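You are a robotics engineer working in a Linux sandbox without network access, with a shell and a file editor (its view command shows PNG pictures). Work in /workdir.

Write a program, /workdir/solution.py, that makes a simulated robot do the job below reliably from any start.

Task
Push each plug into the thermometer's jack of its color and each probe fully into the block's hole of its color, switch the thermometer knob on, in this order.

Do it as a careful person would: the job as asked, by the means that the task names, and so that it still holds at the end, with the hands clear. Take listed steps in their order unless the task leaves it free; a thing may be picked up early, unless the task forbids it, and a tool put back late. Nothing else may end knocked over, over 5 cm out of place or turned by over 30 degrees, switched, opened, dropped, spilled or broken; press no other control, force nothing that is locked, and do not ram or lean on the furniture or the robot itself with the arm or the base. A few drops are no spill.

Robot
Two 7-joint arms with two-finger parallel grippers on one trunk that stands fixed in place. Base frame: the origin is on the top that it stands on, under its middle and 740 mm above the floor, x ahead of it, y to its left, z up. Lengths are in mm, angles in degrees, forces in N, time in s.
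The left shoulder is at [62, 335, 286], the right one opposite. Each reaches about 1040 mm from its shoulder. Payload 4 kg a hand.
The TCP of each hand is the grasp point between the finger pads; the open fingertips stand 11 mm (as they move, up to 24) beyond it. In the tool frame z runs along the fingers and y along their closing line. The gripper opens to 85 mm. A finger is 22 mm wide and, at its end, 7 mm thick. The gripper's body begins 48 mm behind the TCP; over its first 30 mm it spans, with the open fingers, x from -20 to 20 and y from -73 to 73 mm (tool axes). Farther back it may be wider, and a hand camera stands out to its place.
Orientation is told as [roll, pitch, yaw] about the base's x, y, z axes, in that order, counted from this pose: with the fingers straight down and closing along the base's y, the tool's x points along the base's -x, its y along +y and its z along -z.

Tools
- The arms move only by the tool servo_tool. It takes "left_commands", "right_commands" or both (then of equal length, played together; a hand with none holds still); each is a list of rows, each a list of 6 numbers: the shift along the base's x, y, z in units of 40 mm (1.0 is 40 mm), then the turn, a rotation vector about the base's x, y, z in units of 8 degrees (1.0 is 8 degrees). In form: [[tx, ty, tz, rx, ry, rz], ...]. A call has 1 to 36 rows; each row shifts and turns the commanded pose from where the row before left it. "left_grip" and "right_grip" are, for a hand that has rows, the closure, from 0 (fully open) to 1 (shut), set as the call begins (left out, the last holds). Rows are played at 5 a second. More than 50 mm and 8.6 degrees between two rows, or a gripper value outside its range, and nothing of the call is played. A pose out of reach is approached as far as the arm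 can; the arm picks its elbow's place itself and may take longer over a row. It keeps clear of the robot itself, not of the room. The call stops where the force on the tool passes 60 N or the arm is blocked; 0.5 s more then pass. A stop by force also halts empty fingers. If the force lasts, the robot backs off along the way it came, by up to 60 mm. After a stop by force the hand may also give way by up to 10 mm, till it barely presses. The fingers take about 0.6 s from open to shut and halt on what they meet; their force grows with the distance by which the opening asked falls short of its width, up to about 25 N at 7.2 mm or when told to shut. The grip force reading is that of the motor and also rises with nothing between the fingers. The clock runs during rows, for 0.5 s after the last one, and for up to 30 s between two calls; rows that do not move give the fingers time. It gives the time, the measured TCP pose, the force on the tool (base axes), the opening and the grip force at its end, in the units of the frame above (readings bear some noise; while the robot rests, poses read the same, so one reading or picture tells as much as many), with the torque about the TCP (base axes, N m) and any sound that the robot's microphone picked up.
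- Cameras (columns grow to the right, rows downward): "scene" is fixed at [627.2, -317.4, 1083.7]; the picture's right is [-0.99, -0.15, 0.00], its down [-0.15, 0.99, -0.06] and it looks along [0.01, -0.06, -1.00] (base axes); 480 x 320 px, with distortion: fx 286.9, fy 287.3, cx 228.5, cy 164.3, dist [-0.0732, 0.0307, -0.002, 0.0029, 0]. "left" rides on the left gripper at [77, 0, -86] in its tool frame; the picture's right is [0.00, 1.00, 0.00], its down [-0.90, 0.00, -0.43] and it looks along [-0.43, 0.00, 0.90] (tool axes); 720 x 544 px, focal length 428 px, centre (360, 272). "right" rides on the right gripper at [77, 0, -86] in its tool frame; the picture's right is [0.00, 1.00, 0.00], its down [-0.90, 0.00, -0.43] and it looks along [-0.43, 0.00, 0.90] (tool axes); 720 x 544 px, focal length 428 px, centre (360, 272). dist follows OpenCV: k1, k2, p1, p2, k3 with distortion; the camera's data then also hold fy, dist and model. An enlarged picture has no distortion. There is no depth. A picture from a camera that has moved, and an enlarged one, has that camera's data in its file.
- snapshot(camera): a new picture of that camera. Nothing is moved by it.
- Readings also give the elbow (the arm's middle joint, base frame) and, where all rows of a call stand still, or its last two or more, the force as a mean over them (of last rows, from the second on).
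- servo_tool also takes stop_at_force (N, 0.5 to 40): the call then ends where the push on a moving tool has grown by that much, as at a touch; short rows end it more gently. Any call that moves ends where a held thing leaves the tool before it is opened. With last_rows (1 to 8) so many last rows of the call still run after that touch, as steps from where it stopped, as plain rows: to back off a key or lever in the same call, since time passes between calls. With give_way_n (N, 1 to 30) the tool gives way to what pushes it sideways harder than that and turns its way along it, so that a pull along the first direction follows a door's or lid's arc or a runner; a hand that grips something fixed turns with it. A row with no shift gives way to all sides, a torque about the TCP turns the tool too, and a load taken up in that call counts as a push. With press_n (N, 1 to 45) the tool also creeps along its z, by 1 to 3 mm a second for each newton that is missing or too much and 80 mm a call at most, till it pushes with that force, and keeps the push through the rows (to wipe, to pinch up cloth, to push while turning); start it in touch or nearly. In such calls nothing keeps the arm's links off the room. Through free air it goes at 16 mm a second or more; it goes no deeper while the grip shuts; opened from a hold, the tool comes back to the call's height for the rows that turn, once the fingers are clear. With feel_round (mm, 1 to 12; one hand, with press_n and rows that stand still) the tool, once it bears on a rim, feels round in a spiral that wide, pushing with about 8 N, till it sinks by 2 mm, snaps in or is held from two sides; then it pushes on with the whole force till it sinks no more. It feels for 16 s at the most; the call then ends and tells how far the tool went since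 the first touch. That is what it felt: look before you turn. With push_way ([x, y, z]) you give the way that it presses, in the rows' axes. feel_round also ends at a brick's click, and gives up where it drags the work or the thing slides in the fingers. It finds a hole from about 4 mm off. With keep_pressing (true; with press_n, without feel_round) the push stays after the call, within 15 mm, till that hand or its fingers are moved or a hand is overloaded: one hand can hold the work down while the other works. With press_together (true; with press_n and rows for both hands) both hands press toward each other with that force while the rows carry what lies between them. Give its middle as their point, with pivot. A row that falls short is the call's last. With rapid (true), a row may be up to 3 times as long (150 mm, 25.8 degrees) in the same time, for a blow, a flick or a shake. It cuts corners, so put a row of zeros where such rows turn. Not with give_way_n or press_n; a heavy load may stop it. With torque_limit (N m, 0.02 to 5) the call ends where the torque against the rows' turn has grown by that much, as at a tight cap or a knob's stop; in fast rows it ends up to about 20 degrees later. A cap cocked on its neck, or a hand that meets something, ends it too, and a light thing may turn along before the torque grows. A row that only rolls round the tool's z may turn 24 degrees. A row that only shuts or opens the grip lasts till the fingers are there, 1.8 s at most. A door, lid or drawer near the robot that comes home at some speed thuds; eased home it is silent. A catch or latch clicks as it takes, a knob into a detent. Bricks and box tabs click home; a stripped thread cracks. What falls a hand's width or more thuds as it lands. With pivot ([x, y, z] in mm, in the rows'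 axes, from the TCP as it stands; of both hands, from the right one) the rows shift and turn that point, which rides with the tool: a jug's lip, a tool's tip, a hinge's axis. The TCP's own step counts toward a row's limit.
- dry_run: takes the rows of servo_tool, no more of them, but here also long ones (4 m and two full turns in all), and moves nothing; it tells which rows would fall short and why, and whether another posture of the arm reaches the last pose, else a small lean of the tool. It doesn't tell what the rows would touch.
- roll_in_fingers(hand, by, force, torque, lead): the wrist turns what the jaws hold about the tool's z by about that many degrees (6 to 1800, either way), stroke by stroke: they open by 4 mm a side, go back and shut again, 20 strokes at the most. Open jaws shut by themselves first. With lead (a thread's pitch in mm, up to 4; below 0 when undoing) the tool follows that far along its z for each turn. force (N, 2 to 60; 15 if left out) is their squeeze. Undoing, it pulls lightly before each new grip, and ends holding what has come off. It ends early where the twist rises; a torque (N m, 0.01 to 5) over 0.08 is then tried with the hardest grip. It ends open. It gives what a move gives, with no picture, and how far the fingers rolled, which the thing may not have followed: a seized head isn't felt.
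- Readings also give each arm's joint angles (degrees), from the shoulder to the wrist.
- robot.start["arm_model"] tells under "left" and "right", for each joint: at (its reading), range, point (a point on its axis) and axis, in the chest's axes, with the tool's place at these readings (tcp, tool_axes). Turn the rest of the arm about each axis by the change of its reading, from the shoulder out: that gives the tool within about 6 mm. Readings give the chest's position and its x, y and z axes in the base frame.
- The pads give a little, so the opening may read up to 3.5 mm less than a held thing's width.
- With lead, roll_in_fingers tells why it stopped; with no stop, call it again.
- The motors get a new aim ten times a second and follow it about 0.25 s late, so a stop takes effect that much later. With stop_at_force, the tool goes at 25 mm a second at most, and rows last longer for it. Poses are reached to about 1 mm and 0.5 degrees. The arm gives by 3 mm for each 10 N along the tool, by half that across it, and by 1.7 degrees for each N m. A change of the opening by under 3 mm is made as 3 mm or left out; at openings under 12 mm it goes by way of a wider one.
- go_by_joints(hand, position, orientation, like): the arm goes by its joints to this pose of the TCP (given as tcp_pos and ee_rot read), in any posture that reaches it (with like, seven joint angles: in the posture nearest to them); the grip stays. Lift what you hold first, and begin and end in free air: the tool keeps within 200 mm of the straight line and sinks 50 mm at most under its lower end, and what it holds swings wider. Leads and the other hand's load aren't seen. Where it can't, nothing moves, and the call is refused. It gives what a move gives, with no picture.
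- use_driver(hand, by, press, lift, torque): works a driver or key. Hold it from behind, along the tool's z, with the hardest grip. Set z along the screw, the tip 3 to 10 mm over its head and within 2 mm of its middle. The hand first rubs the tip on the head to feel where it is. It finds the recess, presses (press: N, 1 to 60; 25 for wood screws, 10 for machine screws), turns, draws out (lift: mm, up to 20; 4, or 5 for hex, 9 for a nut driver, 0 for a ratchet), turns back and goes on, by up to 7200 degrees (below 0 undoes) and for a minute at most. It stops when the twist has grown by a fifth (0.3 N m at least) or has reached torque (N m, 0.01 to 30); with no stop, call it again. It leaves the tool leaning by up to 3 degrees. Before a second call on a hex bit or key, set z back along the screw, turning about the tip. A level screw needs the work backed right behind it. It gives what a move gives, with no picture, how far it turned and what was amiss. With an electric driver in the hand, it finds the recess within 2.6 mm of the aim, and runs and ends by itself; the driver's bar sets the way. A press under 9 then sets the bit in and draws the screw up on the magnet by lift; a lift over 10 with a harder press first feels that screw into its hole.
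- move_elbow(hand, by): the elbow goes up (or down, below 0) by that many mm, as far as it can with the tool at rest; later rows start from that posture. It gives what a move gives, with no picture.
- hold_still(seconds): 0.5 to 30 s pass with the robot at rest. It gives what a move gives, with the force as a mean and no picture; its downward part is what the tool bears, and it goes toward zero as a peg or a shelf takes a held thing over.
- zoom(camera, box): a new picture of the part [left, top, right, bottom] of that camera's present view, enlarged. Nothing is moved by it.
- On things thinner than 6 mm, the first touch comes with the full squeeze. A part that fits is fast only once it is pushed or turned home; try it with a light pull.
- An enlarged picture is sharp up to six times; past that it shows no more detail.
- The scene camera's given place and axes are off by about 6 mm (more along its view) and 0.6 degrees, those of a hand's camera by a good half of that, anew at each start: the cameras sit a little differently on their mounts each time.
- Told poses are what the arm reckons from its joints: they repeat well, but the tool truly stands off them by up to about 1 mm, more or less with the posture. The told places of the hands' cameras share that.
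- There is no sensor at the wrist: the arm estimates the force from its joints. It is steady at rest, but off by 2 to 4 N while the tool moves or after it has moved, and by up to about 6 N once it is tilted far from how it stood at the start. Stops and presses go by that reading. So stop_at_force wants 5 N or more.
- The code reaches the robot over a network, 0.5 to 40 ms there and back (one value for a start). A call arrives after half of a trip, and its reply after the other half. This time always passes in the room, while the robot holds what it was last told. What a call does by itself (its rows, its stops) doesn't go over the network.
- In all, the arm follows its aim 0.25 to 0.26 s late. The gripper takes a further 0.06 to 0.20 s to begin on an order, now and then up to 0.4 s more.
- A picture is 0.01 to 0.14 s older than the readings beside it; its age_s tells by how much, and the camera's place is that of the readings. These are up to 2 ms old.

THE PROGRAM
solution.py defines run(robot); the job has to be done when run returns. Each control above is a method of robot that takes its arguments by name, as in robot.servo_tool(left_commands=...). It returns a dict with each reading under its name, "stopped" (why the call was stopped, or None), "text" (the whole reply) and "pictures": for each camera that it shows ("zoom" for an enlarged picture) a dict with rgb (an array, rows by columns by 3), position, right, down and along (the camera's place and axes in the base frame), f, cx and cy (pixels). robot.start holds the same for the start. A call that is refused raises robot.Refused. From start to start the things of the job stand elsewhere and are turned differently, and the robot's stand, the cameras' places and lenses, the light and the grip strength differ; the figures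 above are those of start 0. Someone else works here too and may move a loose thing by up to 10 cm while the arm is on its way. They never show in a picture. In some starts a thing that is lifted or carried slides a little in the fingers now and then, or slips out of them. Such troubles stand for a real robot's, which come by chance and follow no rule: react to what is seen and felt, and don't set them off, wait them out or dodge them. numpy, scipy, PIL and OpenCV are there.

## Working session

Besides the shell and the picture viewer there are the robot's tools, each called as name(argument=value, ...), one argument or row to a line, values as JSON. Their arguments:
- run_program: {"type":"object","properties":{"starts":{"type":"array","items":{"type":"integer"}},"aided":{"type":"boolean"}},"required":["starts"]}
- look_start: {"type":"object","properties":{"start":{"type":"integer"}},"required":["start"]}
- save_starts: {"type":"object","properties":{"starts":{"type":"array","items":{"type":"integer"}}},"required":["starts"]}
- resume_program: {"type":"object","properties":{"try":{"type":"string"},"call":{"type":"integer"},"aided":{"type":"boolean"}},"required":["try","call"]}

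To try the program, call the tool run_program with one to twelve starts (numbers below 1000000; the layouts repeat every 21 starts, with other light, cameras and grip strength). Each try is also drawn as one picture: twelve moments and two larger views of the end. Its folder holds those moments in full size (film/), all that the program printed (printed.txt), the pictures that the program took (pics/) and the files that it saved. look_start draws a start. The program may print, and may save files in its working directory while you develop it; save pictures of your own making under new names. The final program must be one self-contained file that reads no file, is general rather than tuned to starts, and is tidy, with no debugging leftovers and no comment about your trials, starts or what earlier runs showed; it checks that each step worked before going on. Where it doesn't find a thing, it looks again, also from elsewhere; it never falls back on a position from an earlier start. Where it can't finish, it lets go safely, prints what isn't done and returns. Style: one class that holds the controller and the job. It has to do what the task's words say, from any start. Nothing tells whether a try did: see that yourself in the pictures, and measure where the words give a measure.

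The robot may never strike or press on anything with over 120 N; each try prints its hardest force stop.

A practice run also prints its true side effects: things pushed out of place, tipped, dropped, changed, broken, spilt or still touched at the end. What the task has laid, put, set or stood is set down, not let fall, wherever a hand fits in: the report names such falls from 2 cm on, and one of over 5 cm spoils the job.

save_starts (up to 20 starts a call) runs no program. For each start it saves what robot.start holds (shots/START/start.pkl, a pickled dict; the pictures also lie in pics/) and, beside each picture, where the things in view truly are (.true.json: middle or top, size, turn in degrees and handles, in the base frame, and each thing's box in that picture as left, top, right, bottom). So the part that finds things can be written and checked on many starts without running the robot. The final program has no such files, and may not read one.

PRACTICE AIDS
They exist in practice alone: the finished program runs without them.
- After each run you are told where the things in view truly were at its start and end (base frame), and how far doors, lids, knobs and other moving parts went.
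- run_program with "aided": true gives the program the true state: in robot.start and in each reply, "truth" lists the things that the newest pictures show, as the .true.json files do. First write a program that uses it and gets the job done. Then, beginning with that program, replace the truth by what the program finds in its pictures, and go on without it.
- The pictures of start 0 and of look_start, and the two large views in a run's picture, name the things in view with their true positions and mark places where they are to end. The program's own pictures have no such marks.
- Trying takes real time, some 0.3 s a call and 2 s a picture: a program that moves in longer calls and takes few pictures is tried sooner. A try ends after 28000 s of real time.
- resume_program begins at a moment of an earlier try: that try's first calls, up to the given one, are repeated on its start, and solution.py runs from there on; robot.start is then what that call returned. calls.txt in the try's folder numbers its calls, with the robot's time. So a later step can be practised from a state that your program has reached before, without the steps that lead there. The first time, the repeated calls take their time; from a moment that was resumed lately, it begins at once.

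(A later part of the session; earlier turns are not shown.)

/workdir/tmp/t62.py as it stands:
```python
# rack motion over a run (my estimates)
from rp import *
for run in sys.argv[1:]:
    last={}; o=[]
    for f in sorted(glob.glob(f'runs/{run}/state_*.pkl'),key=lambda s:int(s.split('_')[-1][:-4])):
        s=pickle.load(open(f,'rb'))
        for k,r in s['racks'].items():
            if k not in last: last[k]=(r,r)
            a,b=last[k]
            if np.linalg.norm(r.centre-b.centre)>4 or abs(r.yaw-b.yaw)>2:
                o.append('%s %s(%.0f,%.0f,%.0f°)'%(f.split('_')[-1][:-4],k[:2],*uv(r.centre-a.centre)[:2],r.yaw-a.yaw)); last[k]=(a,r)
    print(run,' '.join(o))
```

run_program(
  starts=[126,127,128,130,131,132,133,134,139,140,141,145],
  aided=true,
)

```text
start 126: the program ran to its end; ended at 2747 s after 1339 calls; force stops 0; side effects: none; picture: runs/044_start126/film.png
truly, at the start (base frame, mm): red lead middle [872.0, -500.0, 2.0]; red plug middle [793.0, -599.0, 6.0], turned -49.0 degrees; red probe middle [738.0, -589.0, 7.0], turned -49.0 degrees; yellow lead middle [828.0, -430.0, 2.0]; yellow plug middle [749.0, -528.0, 6.0], turned -48.0 degrees; yellow probe middle [695.0, -518.0, 7.0], turned -48.0 degrees; green lead middle [477.0, -141.0, 2.0]; green plug middle [405.0, -246.0, 6.0], turned -44.0 degrees; green probe middle [351.0, -240.0, 7.0], turned -44.0 degrees; blue lead middle [939.0, -522.0, 2.0]; blue plug middle [893.0, -640.0, 6.0], turned -31.0 degrees; blue probe middle [838.0, -647.0, 7.0], turned -31.0 degrees; purple lead middle [573.0, -188.0, 2.0]; purple plug middle [492.0, -285.0, 6.0], turned -49.0 degrees; purple probe middle [438.0, -275.0, 7.0], turned -49.0 degrees; thermometer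 knob middle [666.0, -441.0, 43.0], turned to 0.0 degrees (shut 0.0, open 90.0)
truly, at the end (base frame, mm): red lead middle [694.0, -251.0, 94.0]; red plug middle [591.0, -288.0, 46.0], turned -68.0 degrees; red probe middle [670.0, -236.0, 70.0], turned -161.0 degrees; yellow lead middle [675.0, -357.0, 103.0]; yellow plug middle [619.0, -318.0, 46.0], turned -69.0 degrees; yellow probe middle [699.0, -266.0, 70.0], turned -88.0 degrees; green lead middle [682.0, -313.0, 67.0]; green plug middle [648.0, -349.0, 46.0], turned -52.0 degrees; green probe middle [728.0, -297.0, 70.0], turned 34.0 degrees; blue lead middle [750.0, -397.0, 77.0]; blue plug middle [677.0, -379.0, 46.0], turned -63.0 degrees; blue probe middle [757.0, -327.0, 70.0], turned -126.0 degrees; purple lead middle [721.0, -385.0, 88.0]; purple plug middle [706.0, -409.0, 46.0], turned -43.0 degrees; purple probe middle [786.0, -357.0, 70.0], turned 79.0 degrees; thermometer knob middle [664.0, -441.0, 43.0], turned to 89.4 degrees (shut 0.0, open 90.0)
truly, parts that move: thermometer knob turns from 0 (shut) to 90 (open) degrees: 0 at the start, 0 to 89.4 on the way, 89.4 at the end
All plugs and probes are in, and the knob is on.
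real 3581 s

start 127: the program ran to its end; ended at 1458 s after 854 calls; force stops 2, the hardest at 60 N; side effects: none; picture: runs/044_start127/film.png
truly, at the start (base frame, mm): red lead middle [849.0, -498.0, 2.0]; red plug middle [788.0, -608.0, 6.0], turned -39.0 degrees; red probe middle [732.0, -607.0, 7.0], turned -39.0 degrees; yellow lead middle [836.0, -367.0, 2.0]; yellow plug middle [798.0, -488.0, 6.0], turned -27.0 degrees; yellow probe middle [744.0, -498.0, 7.0], turned -27.0 degrees; green lead middle [579.0, -88.0, 2.0]; green plug middle [504.0, -190.0, 6.0], turned -46.0 degrees; green probe middle [450.0, -183.0, 7.0], turned -46.0 degrees; blue lead middle [990.0, -508.0, 2.0]; blue plug middle [937.0, -622.0, 6.0], turned -35.0 degrees; blue probe middle [882.0, -626.0, 7.0], turned -35.0 degrees; purple lead middle [580.0, -186.0, 2.0]; purple plug middle [504.0, -287.0, 6.0], turned -46.0 degrees; purple probe middle [450.0, -279.0, 7.0], turned -46.0 degrees; thermometer knob middle [660.0, -455.0, 43.0], turned to 0.0 degrees (shut 0.0, open 90.0)
truly, at the end (base frame, mm): red lead middle [681.0, -265.0, 108.0]; red plug middle [584.0, -302.0, 46.0], turned -62.0 degrees; red probe middle [643.0, -219.0, 70.0], turned -108.0 degrees; yellow lead middle [639.0, -275.0, 94.0]; yellow plug middle [613.0, -332.0, 46.0], turned -89.0 degrees; yellow probe middle [671.0, -251.0, 70.0], turned -30.0 degrees; green lead middle [645.0, -285.0, 77.0]; green plug middle [643.0, -362.0, 46.0], turned -48.0 degrees; green probe middle [699.0, -282.0, 70.0], turned -148.0 degrees; blue lead middle [703.0, -342.0, 97.0]; blue plug middle [672.0, -392.0, 46.0], turned -73.0 degrees; blue probe middle [726.0, -314.0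, 70.0], turned 145.0 degrees; purple lead middle [689.0, -341.0, 96.0]; purple plug middle [701.0, -422.0, 46.0], turned -34.0 degrees; purple probe middle [754.0, -345.0, 70.0], turned -34.0 degrees; thermometer knob middle [659.0, -454.0, 43.0], turned to 90.0 degrees (shut 0.0, open 90.0)
truly, parts that move: thermometer knob turns from 0 (shut) to 90 (open) degrees: 0 at the start, 0 to 90 on the way, 90 at the end
Setback in park yellow probe - the hand does not get where it is sent
All plugs and probes are in, and the knob is on.
real 1286 s

start 128: the program ran to its end; ended at 1401 s after 828 calls; force stops 0; side effects: none; picture: runs/044_start128/film.png
truly, at the start (base frame, mm): red lead middle [869.0, -426.0, 3.0]; red plug middle [835.0, -551.0, 6.0], turned -27.0 degrees; red probe middle [782.0, -558.0, 7.0], turned -31.0 degrees; yellow lead middle [825.0, -437.0, 3.0]; yellow plug middle [739.0, -530.0, 6.0], turned -42.0 degrees; yellow probe middle [686.0, -516.0, 7.0], turned -49.0 degrees; green lead middle [530.0, -63.0, 2.0]; green plug middle [483.0, -181.0, 6.0], turned -31.0 degrees; green probe middle [429.0, -188.0, 7.0], turned -31.0 degrees; blue lead middle [944.0, -547.0, 2.0]; blue plug middle [881.0, -656.0, 6.0], turned -40.0 degrees; blue probe middle [825.0, -654.0, 7.0], turned -40.0 degrees; purple lead middle [561.0, -220.0, 2.0]; purple plug middle [474.0, -316.0, 6.0], turned -63.0 degrees; purple probe middle [425.0, -294.0, 7.0], turned -63.0 degrees; thermometer knob middle [663.0, -445.0, 43.0], turned to 0.0 degrees (shut 0.0, open 90.0)
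truly, at the end (base frame, mm): red lead middle [659.0, -313.0, 124.0]; red plug middle [591.0, -297.0, 46.0], turned -45.0 degrees; red probe middle [643.0, -216.0, 70.0], turned 5.0 degrees; yellow lead middle [606.0, -238.0, 81.0]; yellow plug middle [619.0, -328.0, 46.0], turned -54.0 degrees; yellow probe middle [669.0, -249.0, 70.0], turned 45.0 degrees; green lead middle [647.0, -285.0, 71.0]; green plug middle [647.0, -360.0, 46.0], turned -55.0 degrees; green probe middle [696.0, -282.0, 70.0], turned -40.0 degrees; blue lead middle [765.0, -363.0, 86.0]; blue plug middle [675.0, -391.0, 46.0], turned -58.0 degrees; blue probe middle [722.0, -314.0, 70.0], turned -89.0 degrees; purple lead middle [683.0, -343.0, 94.0]; purple plug middle [702.0, -423.0, 46.0], turned -91.0 degrees; purple probe middle [749.0, -347.0, 70.0], turned -19.0 degrees; thermometer knob middle [660.0, -453.0, 43.0], turned to 90.0 degrees (shut 0.0, open 90.0)
truly, parts that move: thermometer knob turns from 0 (shut) to 90 (open) degrees: 0 at the start, 0 to 90 on the way, 90 at the end
All plugs and probes are in, and the knob is on.
real 1208 s

start 130: the program ran to its end; ended at 1381 s after 771 calls; force stops 0; side effects: none; picture: runs/044_start130/film.png
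truly, at the start (base frame, mm): red lead middle [862.0, -489.0, 2.0]; red plug middle [794.0, -596.0, 6.0], turned -42.0 degrees; red probe middle [738.0, -591.0, 7.0], turned -42.0 degrees; yellow lead middle [809.0, -405.0, 2.0]; yellow plug middle [752.0, -518.0, 6.0], turned -36.0 degrees; yellow probe middle [698.0, -520.0, 7.0], turned -36.0 degrees; green lead middle [485.0, -105.0, 2.0]; green plug middle [436.0, -222.0, 6.0], turned -32.0 degrees; green probe middle [382.0, -227.0, 7.0], turned -32.0 degrees; blue lead middle [956.0, -502.0, 2.0]; blue plug middle [898.0, -614.0, 6.0], turned -37.0 degrees; blue probe middle [843.0, -615.0, 7.0], turned -37.0 degrees; purple lead middle [530.0, -179.0, 2.0]; purple plug middle [484.0, -297.0, 6.0], turned -31.0 degrees; purple probe middle [429.0, -304.0, 7.0], turned -31.0 degrees; thermometer knob middle [654.0, -453.0, 43.0], turned to 0.0 degrees (shut 0.0, open 90.0)
truly, at the end (base frame, mm): red lead middle [558.0, -234.0, 105.0]; red plug middle [580.0, -295.0, 46.0], turned -65.0 degrees; red probe middle [646.0, -204.0, 70.0], turned 156.0 degrees; yellow lead middle [693.0, -318.0, 110.0]; yellow plug middle [607.0, -326.0, 46.0], turned -51.0 degrees; yellow probe middle [676.0, -234.0, 70.0], turned -3.0 degrees; green lead middle [648.0, -272.0, 74.0]; green plug middle [635.0, -358.0, 46.0], turned -40.0 degrees; green probe middle [706.0, -264.0, 70.0], turned -54.0 degrees; blue lead middle [712.0, -331.0, 123.0]; blue plug middle [662.0, -390.0, 46.0], turned -64.0 degrees; blue probe middle [736.0, -293.0, 70.0], turned 63.0 degrees; purple lead middle [692.0, -331.0, 93.0]; purple plug middle [690.0, -421.0, 46.0], turned -58.0 degrees; purple probe middle [765.0, -322.0, 70.0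], turned 0.0 degrees; thermometer knob middle [647.0, -451.0, 43.0], turned to 90.0 degrees (shut 0.0, open 90.0)
truly, parts that move: thermometer knob turns from 0 (shut) to 90 (open) degrees: 0 at the start, 0 to 90 on the way, 90 at the end
Setback in install yellow probe - it slipped from the fingers
All plugs and probes are in, and the knob is on.
real 1183 s

start 131: the program ran to its end; ended at 2455 s after 1227 calls; force stops 0; side effects: none; picture: runs/044_start131/film.png
truly, at the start (base frame, mm): red lead middle [870.0, -482.0, 3.0]; red plug middle [799.0, -586.0, 6.0], turned -44.0 degrees; red probe middle [743.0, -581.0, 7.0], turned -44.0 degrees; yellow lead middle [819.0, -419.0, 2.0]; yellow plug middle [751.0, -526.0, 6.0], turned -41.0 degrees; yellow probe middle [697.0, -524.0, 7.0], turned -41.0 degrees; green lead middle [551.0, -45.0, 2.0]; green plug middle [509.0, -164.0, 6.0], turned -29.0 degrees; green probe middle [454.0, -173.0, 7.0], turned -29.0 degrees; blue lead middle [943.0, -489.0, 3.0]; blue plug middle [934.0, -615.0, 6.0], turned -12.0 degrees; blue probe middle [883.0, -639.0, 7.0], turned -17.0 degrees; purple lead middle [641.0, -117.0, 2.0]; purple plug middle [575.0, -218.0, 6.0], turned -43.0 degrees; purple probe middle [521.0, -213.0, 7.0], turned -43.0 degrees; thermometer knob middle [656.0, -459.0, 43.0], turned to 0.0 degrees (shut 0.0, open 90.0)
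truly, at the end (base frame, mm): red lead middle [623.0, -233.0, 119.0]; red plug middle [577.0, -311.0, 46.0], turned -27.0 degrees; red probe middle [653.0, -266.0, 70.0], turned 142.0 degrees; yellow lead middle [656.0, -261.0, 67.0]; yellow plug middle [607.0, -340.0, 46.0], turned -70.0 degrees; yellow probe middle [695.0, -274.0, 70.0], turned 47.0 degrees; green lead middle [673.0, -291.0, 97.0]; green plug middle [637.0, -370.0, 46.0], turned -49.0 degrees; green probe middle [736.0, -281.0, 70.0], turned -18.0 degrees; blue lead middle [687.0, -321.0, 110.0]; blue plug middle [667.0, -399.0, 46.0], turned -131.0 degrees; blue probe middle [777.0, -289.0, 70.0], turned -17.0 degrees; purple lead middle [733.0, -340.0, 99.0]; purple plug middle [696.0, -429.0, 46.0], turned -66.0 degrees; purple probe middle [819.0, -296.0, 70.0], turned -28.0 degrees; thermometer knob middle [656.0, -462.0, 43.0], turned to 90.0 degrees (shut 0.0, open 90.0)
truly, parts that move: thermometer knob turns from 0 (shut) to 90 (open) degrees: 0 at the start, 0 to 90 on the way, 90 at the end
Setback in install blue plug - the fingers did not close on it alone
Setback in install blue plug - the fingers did not close on it alone
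All plugs and probes are in, and the knob is on.
real 2170 s

start 132: the program ran to its end; ended at 1271 s after 768 calls; force stops 0; side effects: none; picture: runs/044_start132/film.png
truly, at the start (base frame, mm): red lead middle [888.0, -435.0, 2.0]; red plug middle [831.0, -548.0, 6.0], turned -36.0 degrees; red probe middle [776.0, -549.0, 7.0], turned -36.0 degrees; yellow lead middle [835.0, -404.0, 2.0]; yellow plug middle [763.0, -508.0, 6.0], turned -44.0 degrees; yellow probe middle [708.0, -503.0, 7.0], turned -44.0 degrees; green lead middle [524.0, -55.0, 2.0]; green plug middle [493.0, -177.0, 6.0], turned -24.0 degrees; green probe middle [440.0, -191.0, 7.0], turned -24.0 degrees; blue lead middle [1023.0, -480.0, 4.0]; blue plug middle [966.0, -588.0, 6.0], turned -64.0 degrees; blue probe middle [916.0, -565.0, 7.0], turned -64.0 degrees; purple lead middle [583.0, -184.0, 2.0]; purple plug middle [509.0, -289.0, 6.0], turned -51.0 degrees; purple probe middle [456.0, -278.0, 7.0], turned -51.0 degrees; thermometer knob middle [659.0, -458.0, 43.0], turned to 0.0 degrees (shut 0.0, open 90.0)
truly, at the end (base frame, mm): red lead middle [656.0, -283.0, 102.0]; red plug middle [589.0, -302.0, 46.0], turned -44.0 degrees; red probe middle [624.0, -236.0, 70.0], turned -96.0 degrees; yellow lead middle [620.0, -245.0, 71.0]; yellow plug middle [617.0, -334.0, 46.0], turned -63.0 degrees; yellow probe middle [656.0, -264.0, 70.0], turned 64.0 degrees; green lead middle [707.0, -269.0, 84.0]; green plug middle [645.0, -365.0, 46.0], turned -44.0 degrees; green probe middle [688.0, -291.0, 70.0], turned -42.0 degrees; blue lead middle [718.0, -370.0, 71.0]; blue plug middle [673.0, -396.0, 46.0], turned -80.0 degrees; blue probe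 middle [720.0, -318.0, 70.0], turned 85.0 degrees; purple lead middle [690.0, -359.0, 81.0]; purple plug middle [701.0, -427.0, 46.0], turned -169.0 degrees; purple probe middle [752.0, -345.0, 70.0], turned 85.0 degrees; thermometer knob middle [659.0, -458.0, 43.0], turned to 90.0 degrees (shut 0.0, open 90.0)
truly, parts that move: thermometer knob turns from 0 (shut) to 90 (open) degrees: 0 at the start, 0 to 90 on the way, 90 at the end
All plugs and probes are in, and the knob is on.
real 1092 s

start 133: the program ran to its end; ended at 1386 s after 793 calls; force stops 0; side effects: none; picture: runs/044_start133/film.png
truly, at the start (base frame, mm): red lead middle [890.0, -477.0, 2.0]; red plug middle [813.0, -578.0, 6.0], turned -47.0 degrees; red probe middle [758.0, -569.0, 7.0], turned -47.0 degrees; yellow lead middle [881.0, -359.0, 2.0]; yellow plug middle [809.0, -457.0, 6.0], turned -48.0 degrees; yellow probe middle [756.0, -448.0, 7.0], turned -48.0 degrees; green lead middle [538.0, -36.0, 2.0]; green plug middle [505.0, -158.0, 6.0], turned -25.0 degrees; green probe middle [452.0, -171.0, 7.0], turned -25.0 degrees; blue lead middle [916.0, -542.0, 2.0]; blue plug middle [854.0, -652.0, 6.0], turned -39.0 degrees; blue probe middle [799.0, -651.0, 7.0], turned -39.0 degrees; purple lead middle [573.0, -157.0, 2.0]; purple plug middle [508.0, -266.0, 6.0], turned -40.0 degrees; purple probe middle [454.0, -265.0, 7.0], turned -40.0 degrees; thermometer knob middle [653.0, -453.0, 43.0], turned to 0.0 degrees (shut 0.0, open 90.0)
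truly, at the end (base frame, mm): red lead middle [672.0, -315.0, 116.0]; red plug middle [592.0, -295.0, 46.0], turned -45.0 degrees; red probe middle [633.0, -224.0, 70.0], turned -90.0 degrees; yellow lead middle [584.0, -272.0, 84.0]; yellow plug middle [618.0, -328.0, 46.0], turned -75.0 degrees; yellow probe middle [663.0, -253.0, 70.0], turned 177.0 degrees; green lead middle [724.0, -343.0, 91.0]; green plug middle [644.0, -361.0, 46.0], turned -49.0 degrees; green probe middle [694.0, -282.0, 70.0], turned 94.0 degrees; blue lead middle [743.0, -313.0, 83.0]; blue plug middle [670.0, -394.0, 46.0], turned -63.0 degrees; blue probe middle [725.0, -311.0, 70.0], turned -106.0 degrees; purple lead middle [706.0, -331.0, 92.0]; purple plug middle [696.0, -427.0, 46.0], turned -56.0 degrees; purple probe middle [755.0, -340.0, 70.0], turned -77.0 degrees; thermometer knob middle [651.0, -454.0, 43.0], turned to 90.0 degrees (shut 0.0, open 90.0)
truly, parts that move: thermometer knob turns from 0 (shut) to 90 (open) degrees: 0 at the start, 0 to 90 on the way, 90 at the end
All plugs and probes are in, and the knob is on.
real 1231 s

start 134: the program ran to its end; ended at 1378 s after 800 calls; force stops 0; side effects: none; picture: runs/044_start134/film.png
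truly, at the start (base frame, mm): red lead middle [881.0, -444.0, 2.0]; red plug middle [823.0, -556.0, 6.0], turned -35.0 degrees; red probe middle [768.0, -559.0, 7.0], turned -35.0 degrees; yellow lead middle [813.0, -426.0, 2.0]; yellow plug middle [739.0, -529.0, 6.0], turned -45.0 degrees; yellow probe middle [685.0, -523.0, 7.0], turned -45.0 degrees; green lead middle [503.0, -115.0, 2.0]; green plug middle [436.0, -222.0, 6.0], turned -42.0 degrees; green probe middle [381.0, -218.0, 7.0], turned -42.0 degrees; blue lead middle [954.0, -449.0, 2.0]; blue plug middle [940.0, -575.0, 6.0], turned -16.0 degrees; blue probe middle [889.0, -596.0, 7.0], turned -16.0 degrees; purple lead middle [561.0, -198.0, 2.0]; purple plug middle [494.0, -306.0, 6.0], turned -41.0 degrees; purple probe middle [440.0, -303.0, 7.0], turned -41.0 degrees; thermometer knob middle [654.0, -453.0, 43.0], turned to 0.0 degrees (shut 0.0, open 90.0)
truly, at the end (base frame, mm): red lead middle [572.0, -224.0, 93.0]; red plug middle [579.0, -300.0, 46.0], turned -53.0 degrees; red probe middle [652.0, -204.0, 70.0], turned 127.0 degrees; yellow lead middle [655.0, -277.0, 95.0]; yellow plug middle [608.0, -331.0, 46.0], turned -71.0 degrees; yellow probe middle [680.0, -235.0, 70.0], turned 101.0 degrees; green lead middle [658.0, -273.0, 77.0]; green plug middle [637.0, -361.0, 46.0], turned -50.0 degrees; green probe middle [709.0, -266.0, 70.0], turned -122.0 degrees; blue lead middle [755.0, -365.0, 81.0]; blue plug middle [666.0, -391.0, 46.0], turned -64.0 degrees; blue probe middle [737.0, -296.0, 70.0], turned -122.0 degrees; purple lead middle [688.0, -329.0, 90.0]; purple plug middle [695.0, -422.0, 46.0], turned -74.0 degrees; purple probe middle [766.0, -327.0, 70.0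], turned 2.0 degrees; thermometer knob middle [653.0, -453.0, 43.0], turned to 90.0 degrees (shut 0.0, open 90.0)
truly, parts that move: thermometer knob turns from 0 (shut) to 90 (open) degrees: 0 at the start, 0 to 90 on the way, 90 at the end
Setback in install blue plug - there is no free spot to lay it down
All plugs and probes are in, and the knob is on.
real 1183 s

start 139: the program ran to its end; ended at 1742 s after 910 calls; force stops 0; side effects: none; picture: runs/044_start139/film.png
truly, at the start (base frame, mm): red lead middle [908.0, -465.0, 2.0]; red plug middle [829.0, -564.0, 6.0], turned -48.0 degrees; red probe middle [775.0, -554.0, 7.0], turned -48.0 degrees; yellow lead middle [820.0, -379.0, 2.0]; yellow plug middle [768.0, -494.0, 6.0], turned -34.0 degrees; yellow probe middle [713.0, -499.0, 7.0], turned -34.0 degrees; green lead middle [580.0, -35.0, 1.0]; green plug middle [536.0, -136.0, 6.0], turned -19.0 degrees; green probe middle [484.0, -155.0, 7.0], turned -18.0 degrees; blue lead middle [950.0, -539.0, 2.0]; blue plug middle [873.0, -640.0, 6.0], turned -47.0 degrees; blue probe middle [819.0, -632.0, 7.0], turned -47.0 degrees; purple lead middle [576.0, -163.0, 2.0]; purple plug middle [512.0, -272.0, 6.0], turned -40.0 degrees; purple probe middle [457.0, -271.0, 7.0], turned -40.0 degrees; thermometer knob middle [654.0, -453.0, 43.0], turned to 0.0 degrees (shut 0.0, open 90.0)
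truly, at the end (base frame, mm): red lead middle [571.0, -222.0, 79.0]; red plug middle [572.0, -290.0, 46.0], turned -47.0 degrees; red probe middle [652.0, -223.0, 70.0], turned 157.0 degrees; yellow lead middle [620.0, -295.0, 73.0]; yellow plug middle [600.0, -321.0, 46.0], turned -51.0 degrees; yellow probe middle [675.0, -259.0, 70.0], turned -90.0 degrees; green lead middle [661.0, -326.0, 70.0]; green plug middle [628.0, -352.0, 46.0], turned -7.0 degrees; green probe middle [698.0, -294.0, 70.0], turned 35.0 degrees; blue lead middle [644.0, -351.0, 89.0]; blue plug middle [656.0, -384.0, 46.0], turned -74.0 degrees; blue probe middle [720.0, -330.0, 70.0], turned 57.0 degrees; purple lead middle [679.0, -344.0, 75.0]; purple plug middle [684.0, -415.0, 46.0], turned -48.0 degrees; purple probe middle [743.0, -365.0, 70.0], turned 70.0 degrees; thermometer knob middle [641.0, -445.0, 43.0], turned to 90.0 degrees (shut 0.0, open 90.0)
truly, parts that move: thermometer knob turns from 0 (shut) to 90 (open) degrees: 0 at the start, 0 to 90 on the way, 90 at the end
All plugs and probes are in, and the knob is on.
real 1590 s

start 140: the program ran to its end; ended at 1613 s after 886 calls; force stops 0; side effects: none; picture: runs/044_start140/film.png
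truly, at the start (base frame, mm): red lead middle [937.0, -425.0, 2.0]; red plug middle [874.0, -534.0, 6.0], turned -41.0 degrees; red probe middle [819.0, -531.0, 7.0], turned -41.0 degrees; yellow lead middle [816.0, -499.0, 2.0]; yellow plug middle [734.0, -599.0, 6.0], turned -69.0 degrees; yellow probe middle [686.0, -571.0, 7.0], turned -69.0 degrees; green lead middle [556.0, -89.0, 2.0]; green plug middle [482.0, -191.0, 6.0], turned -46.0 degrees; green probe middle [427.0, -184.0, 7.0], turned -46.0 degrees; blue lead middle [932.0, -526.0, 2.0]; blue plug middle [858.0, -628.0, 6.0], turned -46.0 degrees; blue probe middle [803.0, -621.0, 7.0], turned -46.0 degrees; purple lead middle [634.0, -128.0, 2.0]; purple plug middle [567.0, -236.0, 6.0], turned -45.0 degrees; purple probe middle [513.0, -230.0, 7.0], turned -45.0 degrees; thermometer knob middle [651.0, -460.0, 43.0], turned to 0.0 degrees (shut 0.0, open 90.0)
truly, at the end (base frame, mm): red lead middle [653.0, -331.0, 101.0]; red plug middle [575.0, -307.0, 46.0], turned -58.0 degrees; red probe middle [661.0, -238.0, 70.0], turned -174.0 degrees; yellow lead middle [568.0, -267.0, 27.0]; yellow plug middle [605.0, -337.0, 46.0], turned -63.0 degrees; yellow probe middle [684.0, -323.0, 7.0], turned 39.0 degrees; green lead middle [643.0, -304.0, 90.0]; green plug middle [635.0, -366.0, 46.0], turned -38.0 degrees; green probe middle [714.0, -303.0, 70.0], turned -56.0 degrees; blue lead middle [761.0, -405.0, 91.0]; blue plug middle [665.0, -395.0, 46.0], turned -57.0 degrees; blue probe middle [741.0, -335.0, 70.0], turned 48.0 degrees; purple lead middle [678.0, -368.0, 94.0]; purple plug middle [695.0, -424.0, 46.0], turned -54.0 degrees; purple probe middle [767.0, -368.0, 70.0], turned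 -132.0 degrees; thermometer knob middle [655.0, -458.0, 43.0], turned to 0.0 degrees (shut 0.0, open 90.0)
truly, parts that move: thermometer knob turns from 0 (shut) to 90 (open) degrees: 0 at the start, 0 to 0 on the way, 0 at the end
Setback in install yellow probe - there is no way to grip it
Setback in install yellow probe - there is no way to grip it
Setback in install yellow probe - there is no way to grip it
Setback in install yellow probe - there is no way to grip it
Setback in install yellow probe - there is no way to grip it
Setback in install yellow probe - there is no way to grip it
Giving up: not every probe could be seated.
Not done: the yellow probe is not fully in; the knob is not on.
real 1366 s

start 141: the program ran to its end; ended at 2071 s after 1085 calls; force stops 0; side effects: none; picture: runs/044_start141/film.png
truly, at the start (base frame, mm): red lead middle [933.0, -429.0, 3.0]; red plug middle [870.0, -540.0, 6.0], turned -39.0 degrees; red probe middle [816.0, -539.0, 7.0], turned -41.0 degrees; yellow lead middle [866.0, -421.0, 3.0]; yellow plug middle [782.0, -514.0, 6.0], turned -41.0 degrees; yellow probe middle [728.0, -503.0, 7.0], turned -53.0 degrees; green lead middle [467.0, -90.0, 2.0]; green plug middle [444.0, -215.0, 6.0], turned -20.0 degrees; green probe middle [392.0, -232.0, 7.0], turned -20.0 degrees; blue lead middle [969.0, -522.0, 2.0]; blue plug middle [918.0, -638.0, 6.0], turned -34.0 degrees; blue probe middle [863.0, -642.0, 7.0], turned -34.0 degrees; purple lead middle [581.0, -147.0, 2.0]; purple plug middle [522.0, -259.0, 6.0], turned -37.0 degrees; purple probe middle [467.0, -260.0, 7.0], turned -37.0 degrees; thermometer knob middle [658.0, -453.0, 43.0], turned to 0.0 degrees (shut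 0.0, open 90.0)
truly, at the end (base frame, mm): red lead middle [600.0, -221.0, 98.0]; red plug middle [563.0, -308.0, 46.0], turned -167.0 degrees; red probe middle [657.0, -246.0, 70.0], turned -146.0 degrees; yellow lead middle [682.0, -344.0, 108.0]; yellow plug middle [595.0, -336.0, 46.0], turned -53.0 degrees; yellow probe middle [684.0, -278.0, 70.0], turned 136.0 degrees; green lead middle [652.0, -292.0, 86.0]; green plug middle [626.0, -364.0, 46.0], turned -43.0 degrees; green probe middle [711.0, -310.0, 70.0], turned 161.0 degrees; blue lead middle [752.0, -397.0, 95.0]; blue plug middle [658.0, -392.0, 46.0], turned 39.0 degrees; blue probe middle [738.0, -342.0, 70.0], turned -128.0 degrees; purple lead middle [711.0, -344.0, 109.0]; purple plug middle [689.0, -419.0, 46.0], turned -47.0 degrees; purple probe middle [765.0, -374.0, 70.0], turned 177.0 degrees; thermometer knob middle [651.0, -454.0, 43.0], turned to 90.0 degrees (shut 0.0, open 90.0)
truly, parts that move: thermometer knob turns from 0 (shut) to 90 (open) degrees: 0 at the start, 0 to 90 on the way, 90 at the end
Setback in install yellow probe - there is no way to grip it
Setback in install yellow probe - there is no way to grip it
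All plugs and probes are in, and the knob is on.
real 1791 s

start 145: the program ran to its end; ended at 1453 s after 829 calls; force stops 0; side effects: none; picture: runs/044_start145/film.png
truly, at the start (base frame, mm): red lead middle [884.0, -483.0, 2.0]; red plug middle [814.0, -588.0, 6.0], turned -46.0 degrees; red probe middle [758.0, -581.0, 7.0], turned -46.0 degrees; yellow lead middle [797.0, -418.0, 2.0]; yellow plug middle [750.0, -530.0, 6.0], turned -21.0 degrees; yellow probe middle [699.0, -547.0, 7.0], turned -21.0 degrees; green lead middle [593.0, -69.0, 3.0]; green plug middle [522.0, -155.0, 6.0], turned -26.0 degrees; green probe middle [464.0, -160.0, 7.0], turned -32.0 degrees; blue lead middle [921.0, -533.0, 2.0]; blue plug middle [865.0, -646.0, 6.0], turned -36.0 degrees; blue probe middle [810.0, -649.0, 7.0], turned -36.0 degrees; purple lead middle [548.0, -132.0, 2.0]; purple plug middle [510.0, -253.0, 6.0], turned -27.0 degrees; purple probe middle [456.0, -263.0, 7.0], turned -27.0 degrees; thermometer knob middle [636.0, -467.0, 43.0], turned to 0.0 degrees (shut 0.0, open 90.0)
truly, at the end (base frame, mm): red lead middle [592.0, -266.0, 86.0]; red plug middle [592.0, -302.0, 46.0], turned -67.0 degrees; red probe middle [645.0, -249.0, 70.0], turned 113.0 degrees; yellow lead middle [678.0, -365.0, 109.0]; yellow plug middle [614.0, -338.0, 46.0], turned -143.0 degrees; yellow probe middle [676.0, -278.0, 70.0], turned 79.0 degrees; green lead middle [741.0, -365.0, 91.0]; green plug middle [635.0, -374.0, 46.0], turned -61.0 degrees; green probe middle [706.0, -307.0, 70.0], turned -128.0 degrees; blue lead middle [761.0, -396.0, 88.0]; blue plug middle [657.0, -410.0, 46.0], turned -69.0 degrees; blue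 probe middle [737.0, -336.0, 70.0], turned -69.0 degrees; purple lead middle [674.0, -389.0, 95.0]; purple plug middle [679.0, -446.0, 46.0], turned -48.0 degrees; purple probe middle [767.0, -365.0, 70.0], turned -38.0 degrees; thermometer knob middle [631.0, -468.0, 43.0], turned to 90.0 degrees (shut 0.0, open 90.0)
truly, parts that move: thermometer knob turns from 0 (shut) to 90 (open) degrees: 0 at the start, 0 to 90 on the way, 90 at the end
All plugs and probes are in, and the knob is on.
real 1231 s
```

```bash
cd /workdir && export PYTHONPATH=$PYTHONPATH:tmp; python3 tmp/ev2.py 044_start140 044_start141 044_start126 044_start131 044_start127 | sed -E 's/ seat snap out=\S+ felt=-?0\.[0-9] $//; s/ pt=\S+//g' | cut -c1-700; python3 tmp/t62.py $(ls runs | grep "^044_") | cut -c1-260
```

```text
044_start140 
21 purple plug 40 lay(509,91,120) 55
87 green plug 109
139 yellow plug 162 lay(769,51,0) 176
206 red plug 232 lay(749,51,0) 250
280 red probe park 300 lay(432,109,23) 
303 yellow probe park 321 examine 329 examine 
334 blue plug 355 lay(769,51,0) 373 seat feel snap out=-1 felt=0.1 
404 blue probe park 425 lay(563,57,11) 428 check_row out=-1 out=1 out=0.5 out=-0.5 out=0 
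431 green probe 448 seat arch-1 snap out=1 felt=-0.0 
479 purple probe 497 seat arch-1 out=1 out=2 snap felt=0.5 out=0 felt=0.0 
546 blue probe 565 seat arch1 snap out=-0.5 felt=0.1 
599 yellow probe 603 turn(green,80) 630 examine 637 examine 642 tow 642 haul 646 !! haul_in there is no way to grip it 
646 yellow probe 664 examine 671 examine 676 tow 676 haul 680 !! haul_in there is no way to grip it 
680 red probe 698 seat arch1 snap out=-2 out=0 felt=0.0 
742 yellow probe 746 turn(red,-80) 774 examine 784 examine 789 tow 789 haul 793 !! haul_in there is no way to grip it 
793 yellow probe 805 examine 811 tow 811 haul 815 !! haul_in there is no way to grip it 
815 yellow probe 833 examine 840 examine 845 tow 845 haul 849 !! haul_in there is no way to grip it 
849 yellow probe 867 examine 874 examine 879 tow 879 haul 883 !! haul_in there is no way to grip it
044_start141 
21 purple plug 39
69 green plug 91
118 yellow plug 129 lift_clear 156 lay(874,189,82) 174 seat feel snap out=0 felt=0.3 
202 red plug 227 lay(741,61,0) 244 seat feel snap out=-0.5 felt=0.7 
271 red probe park 293 lay(427,76,27) 
296 yellow probe park 344 examine 350 examine 355 examine 
360 blue plug 380 lay(758,51,0) 399 seat out=1.5 out=2 snap felt=0.6 out=-0.5 out=-0.5 felt=0.6 
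452 blue probe park 473 lay(783,43,157) 476 check_row out=-2 out=-1 out=-2 out=-1 out=1 
479 green probe 504 lay(514,43,12) 518 seat arch-1 snap out=0.5 felt=0.5 
549 purple probe 569 lay(919,62,162) 583 seat arch-1 snap out=-0.5 felt=0.4 
614 blue probe 618 turn(purple,80) 646 seat arch1 snap out=0.5 out=0 felt=0.5 
686 yellow probe 690 turn(green,80) 745 examine 750 examine 755 examine 760 tow 760 haul 764 !! haul_in there is no way to grip it 
764 yellow probe 810 examine 815 examine 820 examine 825 tow 825 haul 830 !! haul_in there is no way to grip it 
830 red probe 833 turn(green,80) 845 turn(green,80) 872 seat arch-1 884 brush 896 brush snap out=-0.5 out=-0.5 felt=0.4 
934 yellow probe 938 turn(purple,80) 950 turn(purple,80) 987 lay(461,97,22) 1002 seat arch1 1014 brush snap out=0.5 out=-0.5 felt=0.3 1057 check_row out=-0.5 out=-1.5 out=0.5 out=-1.5 out=-0.5 1061 check_row out=-0.5 out=-1 out=-1 out=0 out=0.5 1064 switch
044_start126 
20 purple plug 41
73 green plug 96
126 yellow plug 150 lay(763,69,30) 164
193 red plug 223 lay(763,69,30) 238
267 red probe park 288 lay(570,65,21) 
291 yellow probe park 309 lay(517,83,41) 
312 blue plug 332 lay(763,69,0) 351
381 blue probe park 402 lay(946,98,151) 405 check_row out=-1.5 out=-1 out=-0.5 out=-1.5 out=1 
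408 green probe 423 seat arch-1 snap out=-0.5 felt=0.7 
454 purple probe 472 seat arch-1 snap out=-0.5 felt=1.2 out=0.5 felt=1.9 out=0.5 felt=1.1 out=1.5 534 draw_out out=21 554 draw_out pop out=41.5 574 draw_out 582 seat arch-1 594 brush snap out=-1 felt=1.4 out=-0.5 felt=2.1 out=1.5 felt=1.2 out=0 655 draw_out out=18 675 draw_out out=1.5 out=37.5 705 draw_out pop 717 lay(942,141,156) 734 seat arch-1 746 brush 775 < enter False 775 draw_out arch-1 790 brush snap out=-1 felt=1.2 out=1.5 felt=1.9 out=0 felt=1.1 out=0.5 852 draw_out out=19.5 872 draw_out out=35 892 draw_out pop 903 seat arch-1 915 brush snap out=0 felt=1.3 out=-0.5 felt=2.2 out=-0.5 felt=0.9 
973 blue probe 991 seat arch1 snap out=1 felt=1.1 out=-0.5 felt=1.9 out=-1.5 felt=1.2 out=0 1052 draw_out out=19.5 1072 draw_out pop out=42 1092 draw_out 1100 seat arch1 1112 brush snap out=-1.5 felt=1.1 out=0 felt=1.6 out=0 felt=0.8 
1173 yellow probe 1177 turn(green,80) 1206 seat arch1 snap out=0.5 out=0.5 felt=0.6 
1248 red probe 1271 seat arch1 snap out=2.5 out=0 felt=0.8 1313 check_row out=-0.5 out=0.5 out=0.5 out=-1 out=-1 1317 check_row out=-0.5 out=-0.5 out=-1 out=-1 out=-2 1321 switch
044_start131 
18 purple plug 40 lay(528,80,120) 55
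89 green plug 113 seat feel snap out=-0.5 felt=0.3 
140 yellow plug 166 lay(769,61,0) 180
211 red plug 224 lift_clear 251 lay(887,105,90) 271 lay(749,51,0) 289
319 red probe park 342 lay(441,79,29) 
345 yellow probe park 365 lay(509,77,34) 
368 blue plug 389 lay(769,51,0) 423 examine 427 examine 431 tow 431 lift_clear 483 examine 499 !! pick the fingers did not close on it alone 
499 blue plug 549 examine 554 examine 558 examine 562 tow 562 lift_clear 616 examine 632 !! pick the fingers did not close on it alone 
632 blue plug 686 examine 690 examine 694 examine 698 tow 698 lift_clear 720 examine 746 lay(749,56,6) 766
798 blue probe park 820 lay(930,79,149) 823 check_row out=-2 out=1 out=-1.5 out=-2 out=0.5 
826 green probe 841 seat arch-1 snap out=1 out=1.5 felt=0.2 
879 purple probe 897 seat arch-1 snap out=0.5 felt=0.4 
930 blue probe 948 seat arch-1 960 brush 972 brush snap out=-1 felt=0.3 
1004 yellow probe 1008 turn(green,80) 1036 seat arch1 out=2 out=2.5 out=2.5 snap felt=1.5 out=0 out=-0.5 felt=0.7 
1101 red probe 1105 turn(blue,80) 1117 turn(blue,80) 1144 seat arch-1 1156 brush snap out=-1 out=-1.5 felt=0.5 1200 check_row out=-1.5 out=-1.5 out=0.5 out=0 out=1 1204 check_row out=-1 out=1 out=0 out=-1 out=-2 1208 switch
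044_start127 
27 purple plug 46
76 green plug 99
131 yellow plug 154 lay(769,60,15) 168 seat feel snap out=-1.5 felt=-0.1 
199 red plug 226 lay(769,60,15) 242
271 red probe park 290 lay(509,66,22) 
293 yellow probe park 310 FORCE 320 !! hover the hand does not get where it is sent 
320 yellow probe park 333 FORCE 349 lay(506,90,32) 
352 blue plug 372 lay(769,60,0) 391
421 blue probe park 442 lay(954,87,152) 445 check_row out=-1.5 out=-1 out=-0.5 out=0.5 out=0 
448 green probe 466 seat arch-1 snap out=-0.5 felt=-0.2 
499 purple probe 518 seat arch-1 out=2.5 out=3.5 snap felt=-0.0 out=-0.5 felt=-0.4 
570 blue probe 574 turn(purple,80) 600 seat arch-1 snap out=-1 felt=-0.2 
633 yellow probe 637 turn(blue,80) 666 seat arch-1 snap out=-1 out=0 felt=0.1 
713 red probe 717 turn(yellow,80) 729 turn(yellow,80) 755 seat arch1 769 brush 782 brush snap out=-2 out=-0.5 felt=0.3 826 check_row out=0 out=0 out=-1.5 out=-1 out=0.5 830 check_row out=-1 out=-0.5 out=-1 out=1.5 out=0.5 837 switch
044_start126 723 pr(-2,-1,2°) 905 pr(1,2,2°) 1102 pr(1,3,6°) 1339 pl(0,2,-3°)
044_start127 025 pr(-5,-1,-1°) 039 pl(-4,1,-0°) 360 pr(-6,0,2°) 854 pl(-3,4,-3°)
044_start128 018 pl(5,-3,-0°) 018 pr(4,-4,0°) 090 pl(10,-7,-2°) 828 pl(12,-5,-5°)
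044_start130 025 pl(0,5,-1°) 025 pr(0,4,0°) 135 pl(-5,2,0°) 771 pl(-3,6,-4°)
044_start131 015 pl(5,2,0°) 015 pr(6,3,1°) 1024 pr(15,30,26°) 1129 pr(15,25,36°) 1227 pl(10,4,-3°)
044_start132 021 pr(-3,3,-1°) 768 pl(-1,5,-2°)
044_start133 551 pr(4,-1,-2°) 793 pl(4,0,-3°)
044_start134 015 pl(-4,2,1°) 015 pr(-6,1,0°) 674 pl(-4,-2,3°) 800 pl(-4,3,-0°)
044_start139 015 pl(-5,-3,1°) 015 pr(-5,-4,1°) 314 pl(-21,-6,2°) 910 pl(-17,-3,-2°)
044_start140 409 pl(0,2,3°)
044_start141 276 pl(-6,-1,-1°) 812 pl(-6,1,-3°) 1085 pl(-3,4,-6°)
044_start145 023 pl(4,5,-0°) 023 pr(3,5,2°) 829 pl(6,5,-4°)
```

```bash
cd /workdir && wc -l src/*.py && ls runs | tail -15
```

```text
    22 src/a2_init.py
    54 src/a_head.py
    58 src/b_geom.py
   445 src/c_see.py
   365 src/d_move.py
   960 src/e_job.py
    21 src/x_drop.py
    15 src/x_film.py
    19 src/x_lift.py
     9 src/x_one.py
     5 src/x_order.py
    12 src/x_plugs.py
    69 src/z_dev.py
  2054 total
042_start96
042_start99
043_start118
044_start126
044_start127
044_start128
044_start130
044_start131
044_start132
044_start133
044_start134
044_start139
044_start140
044_start141
044_start145
```

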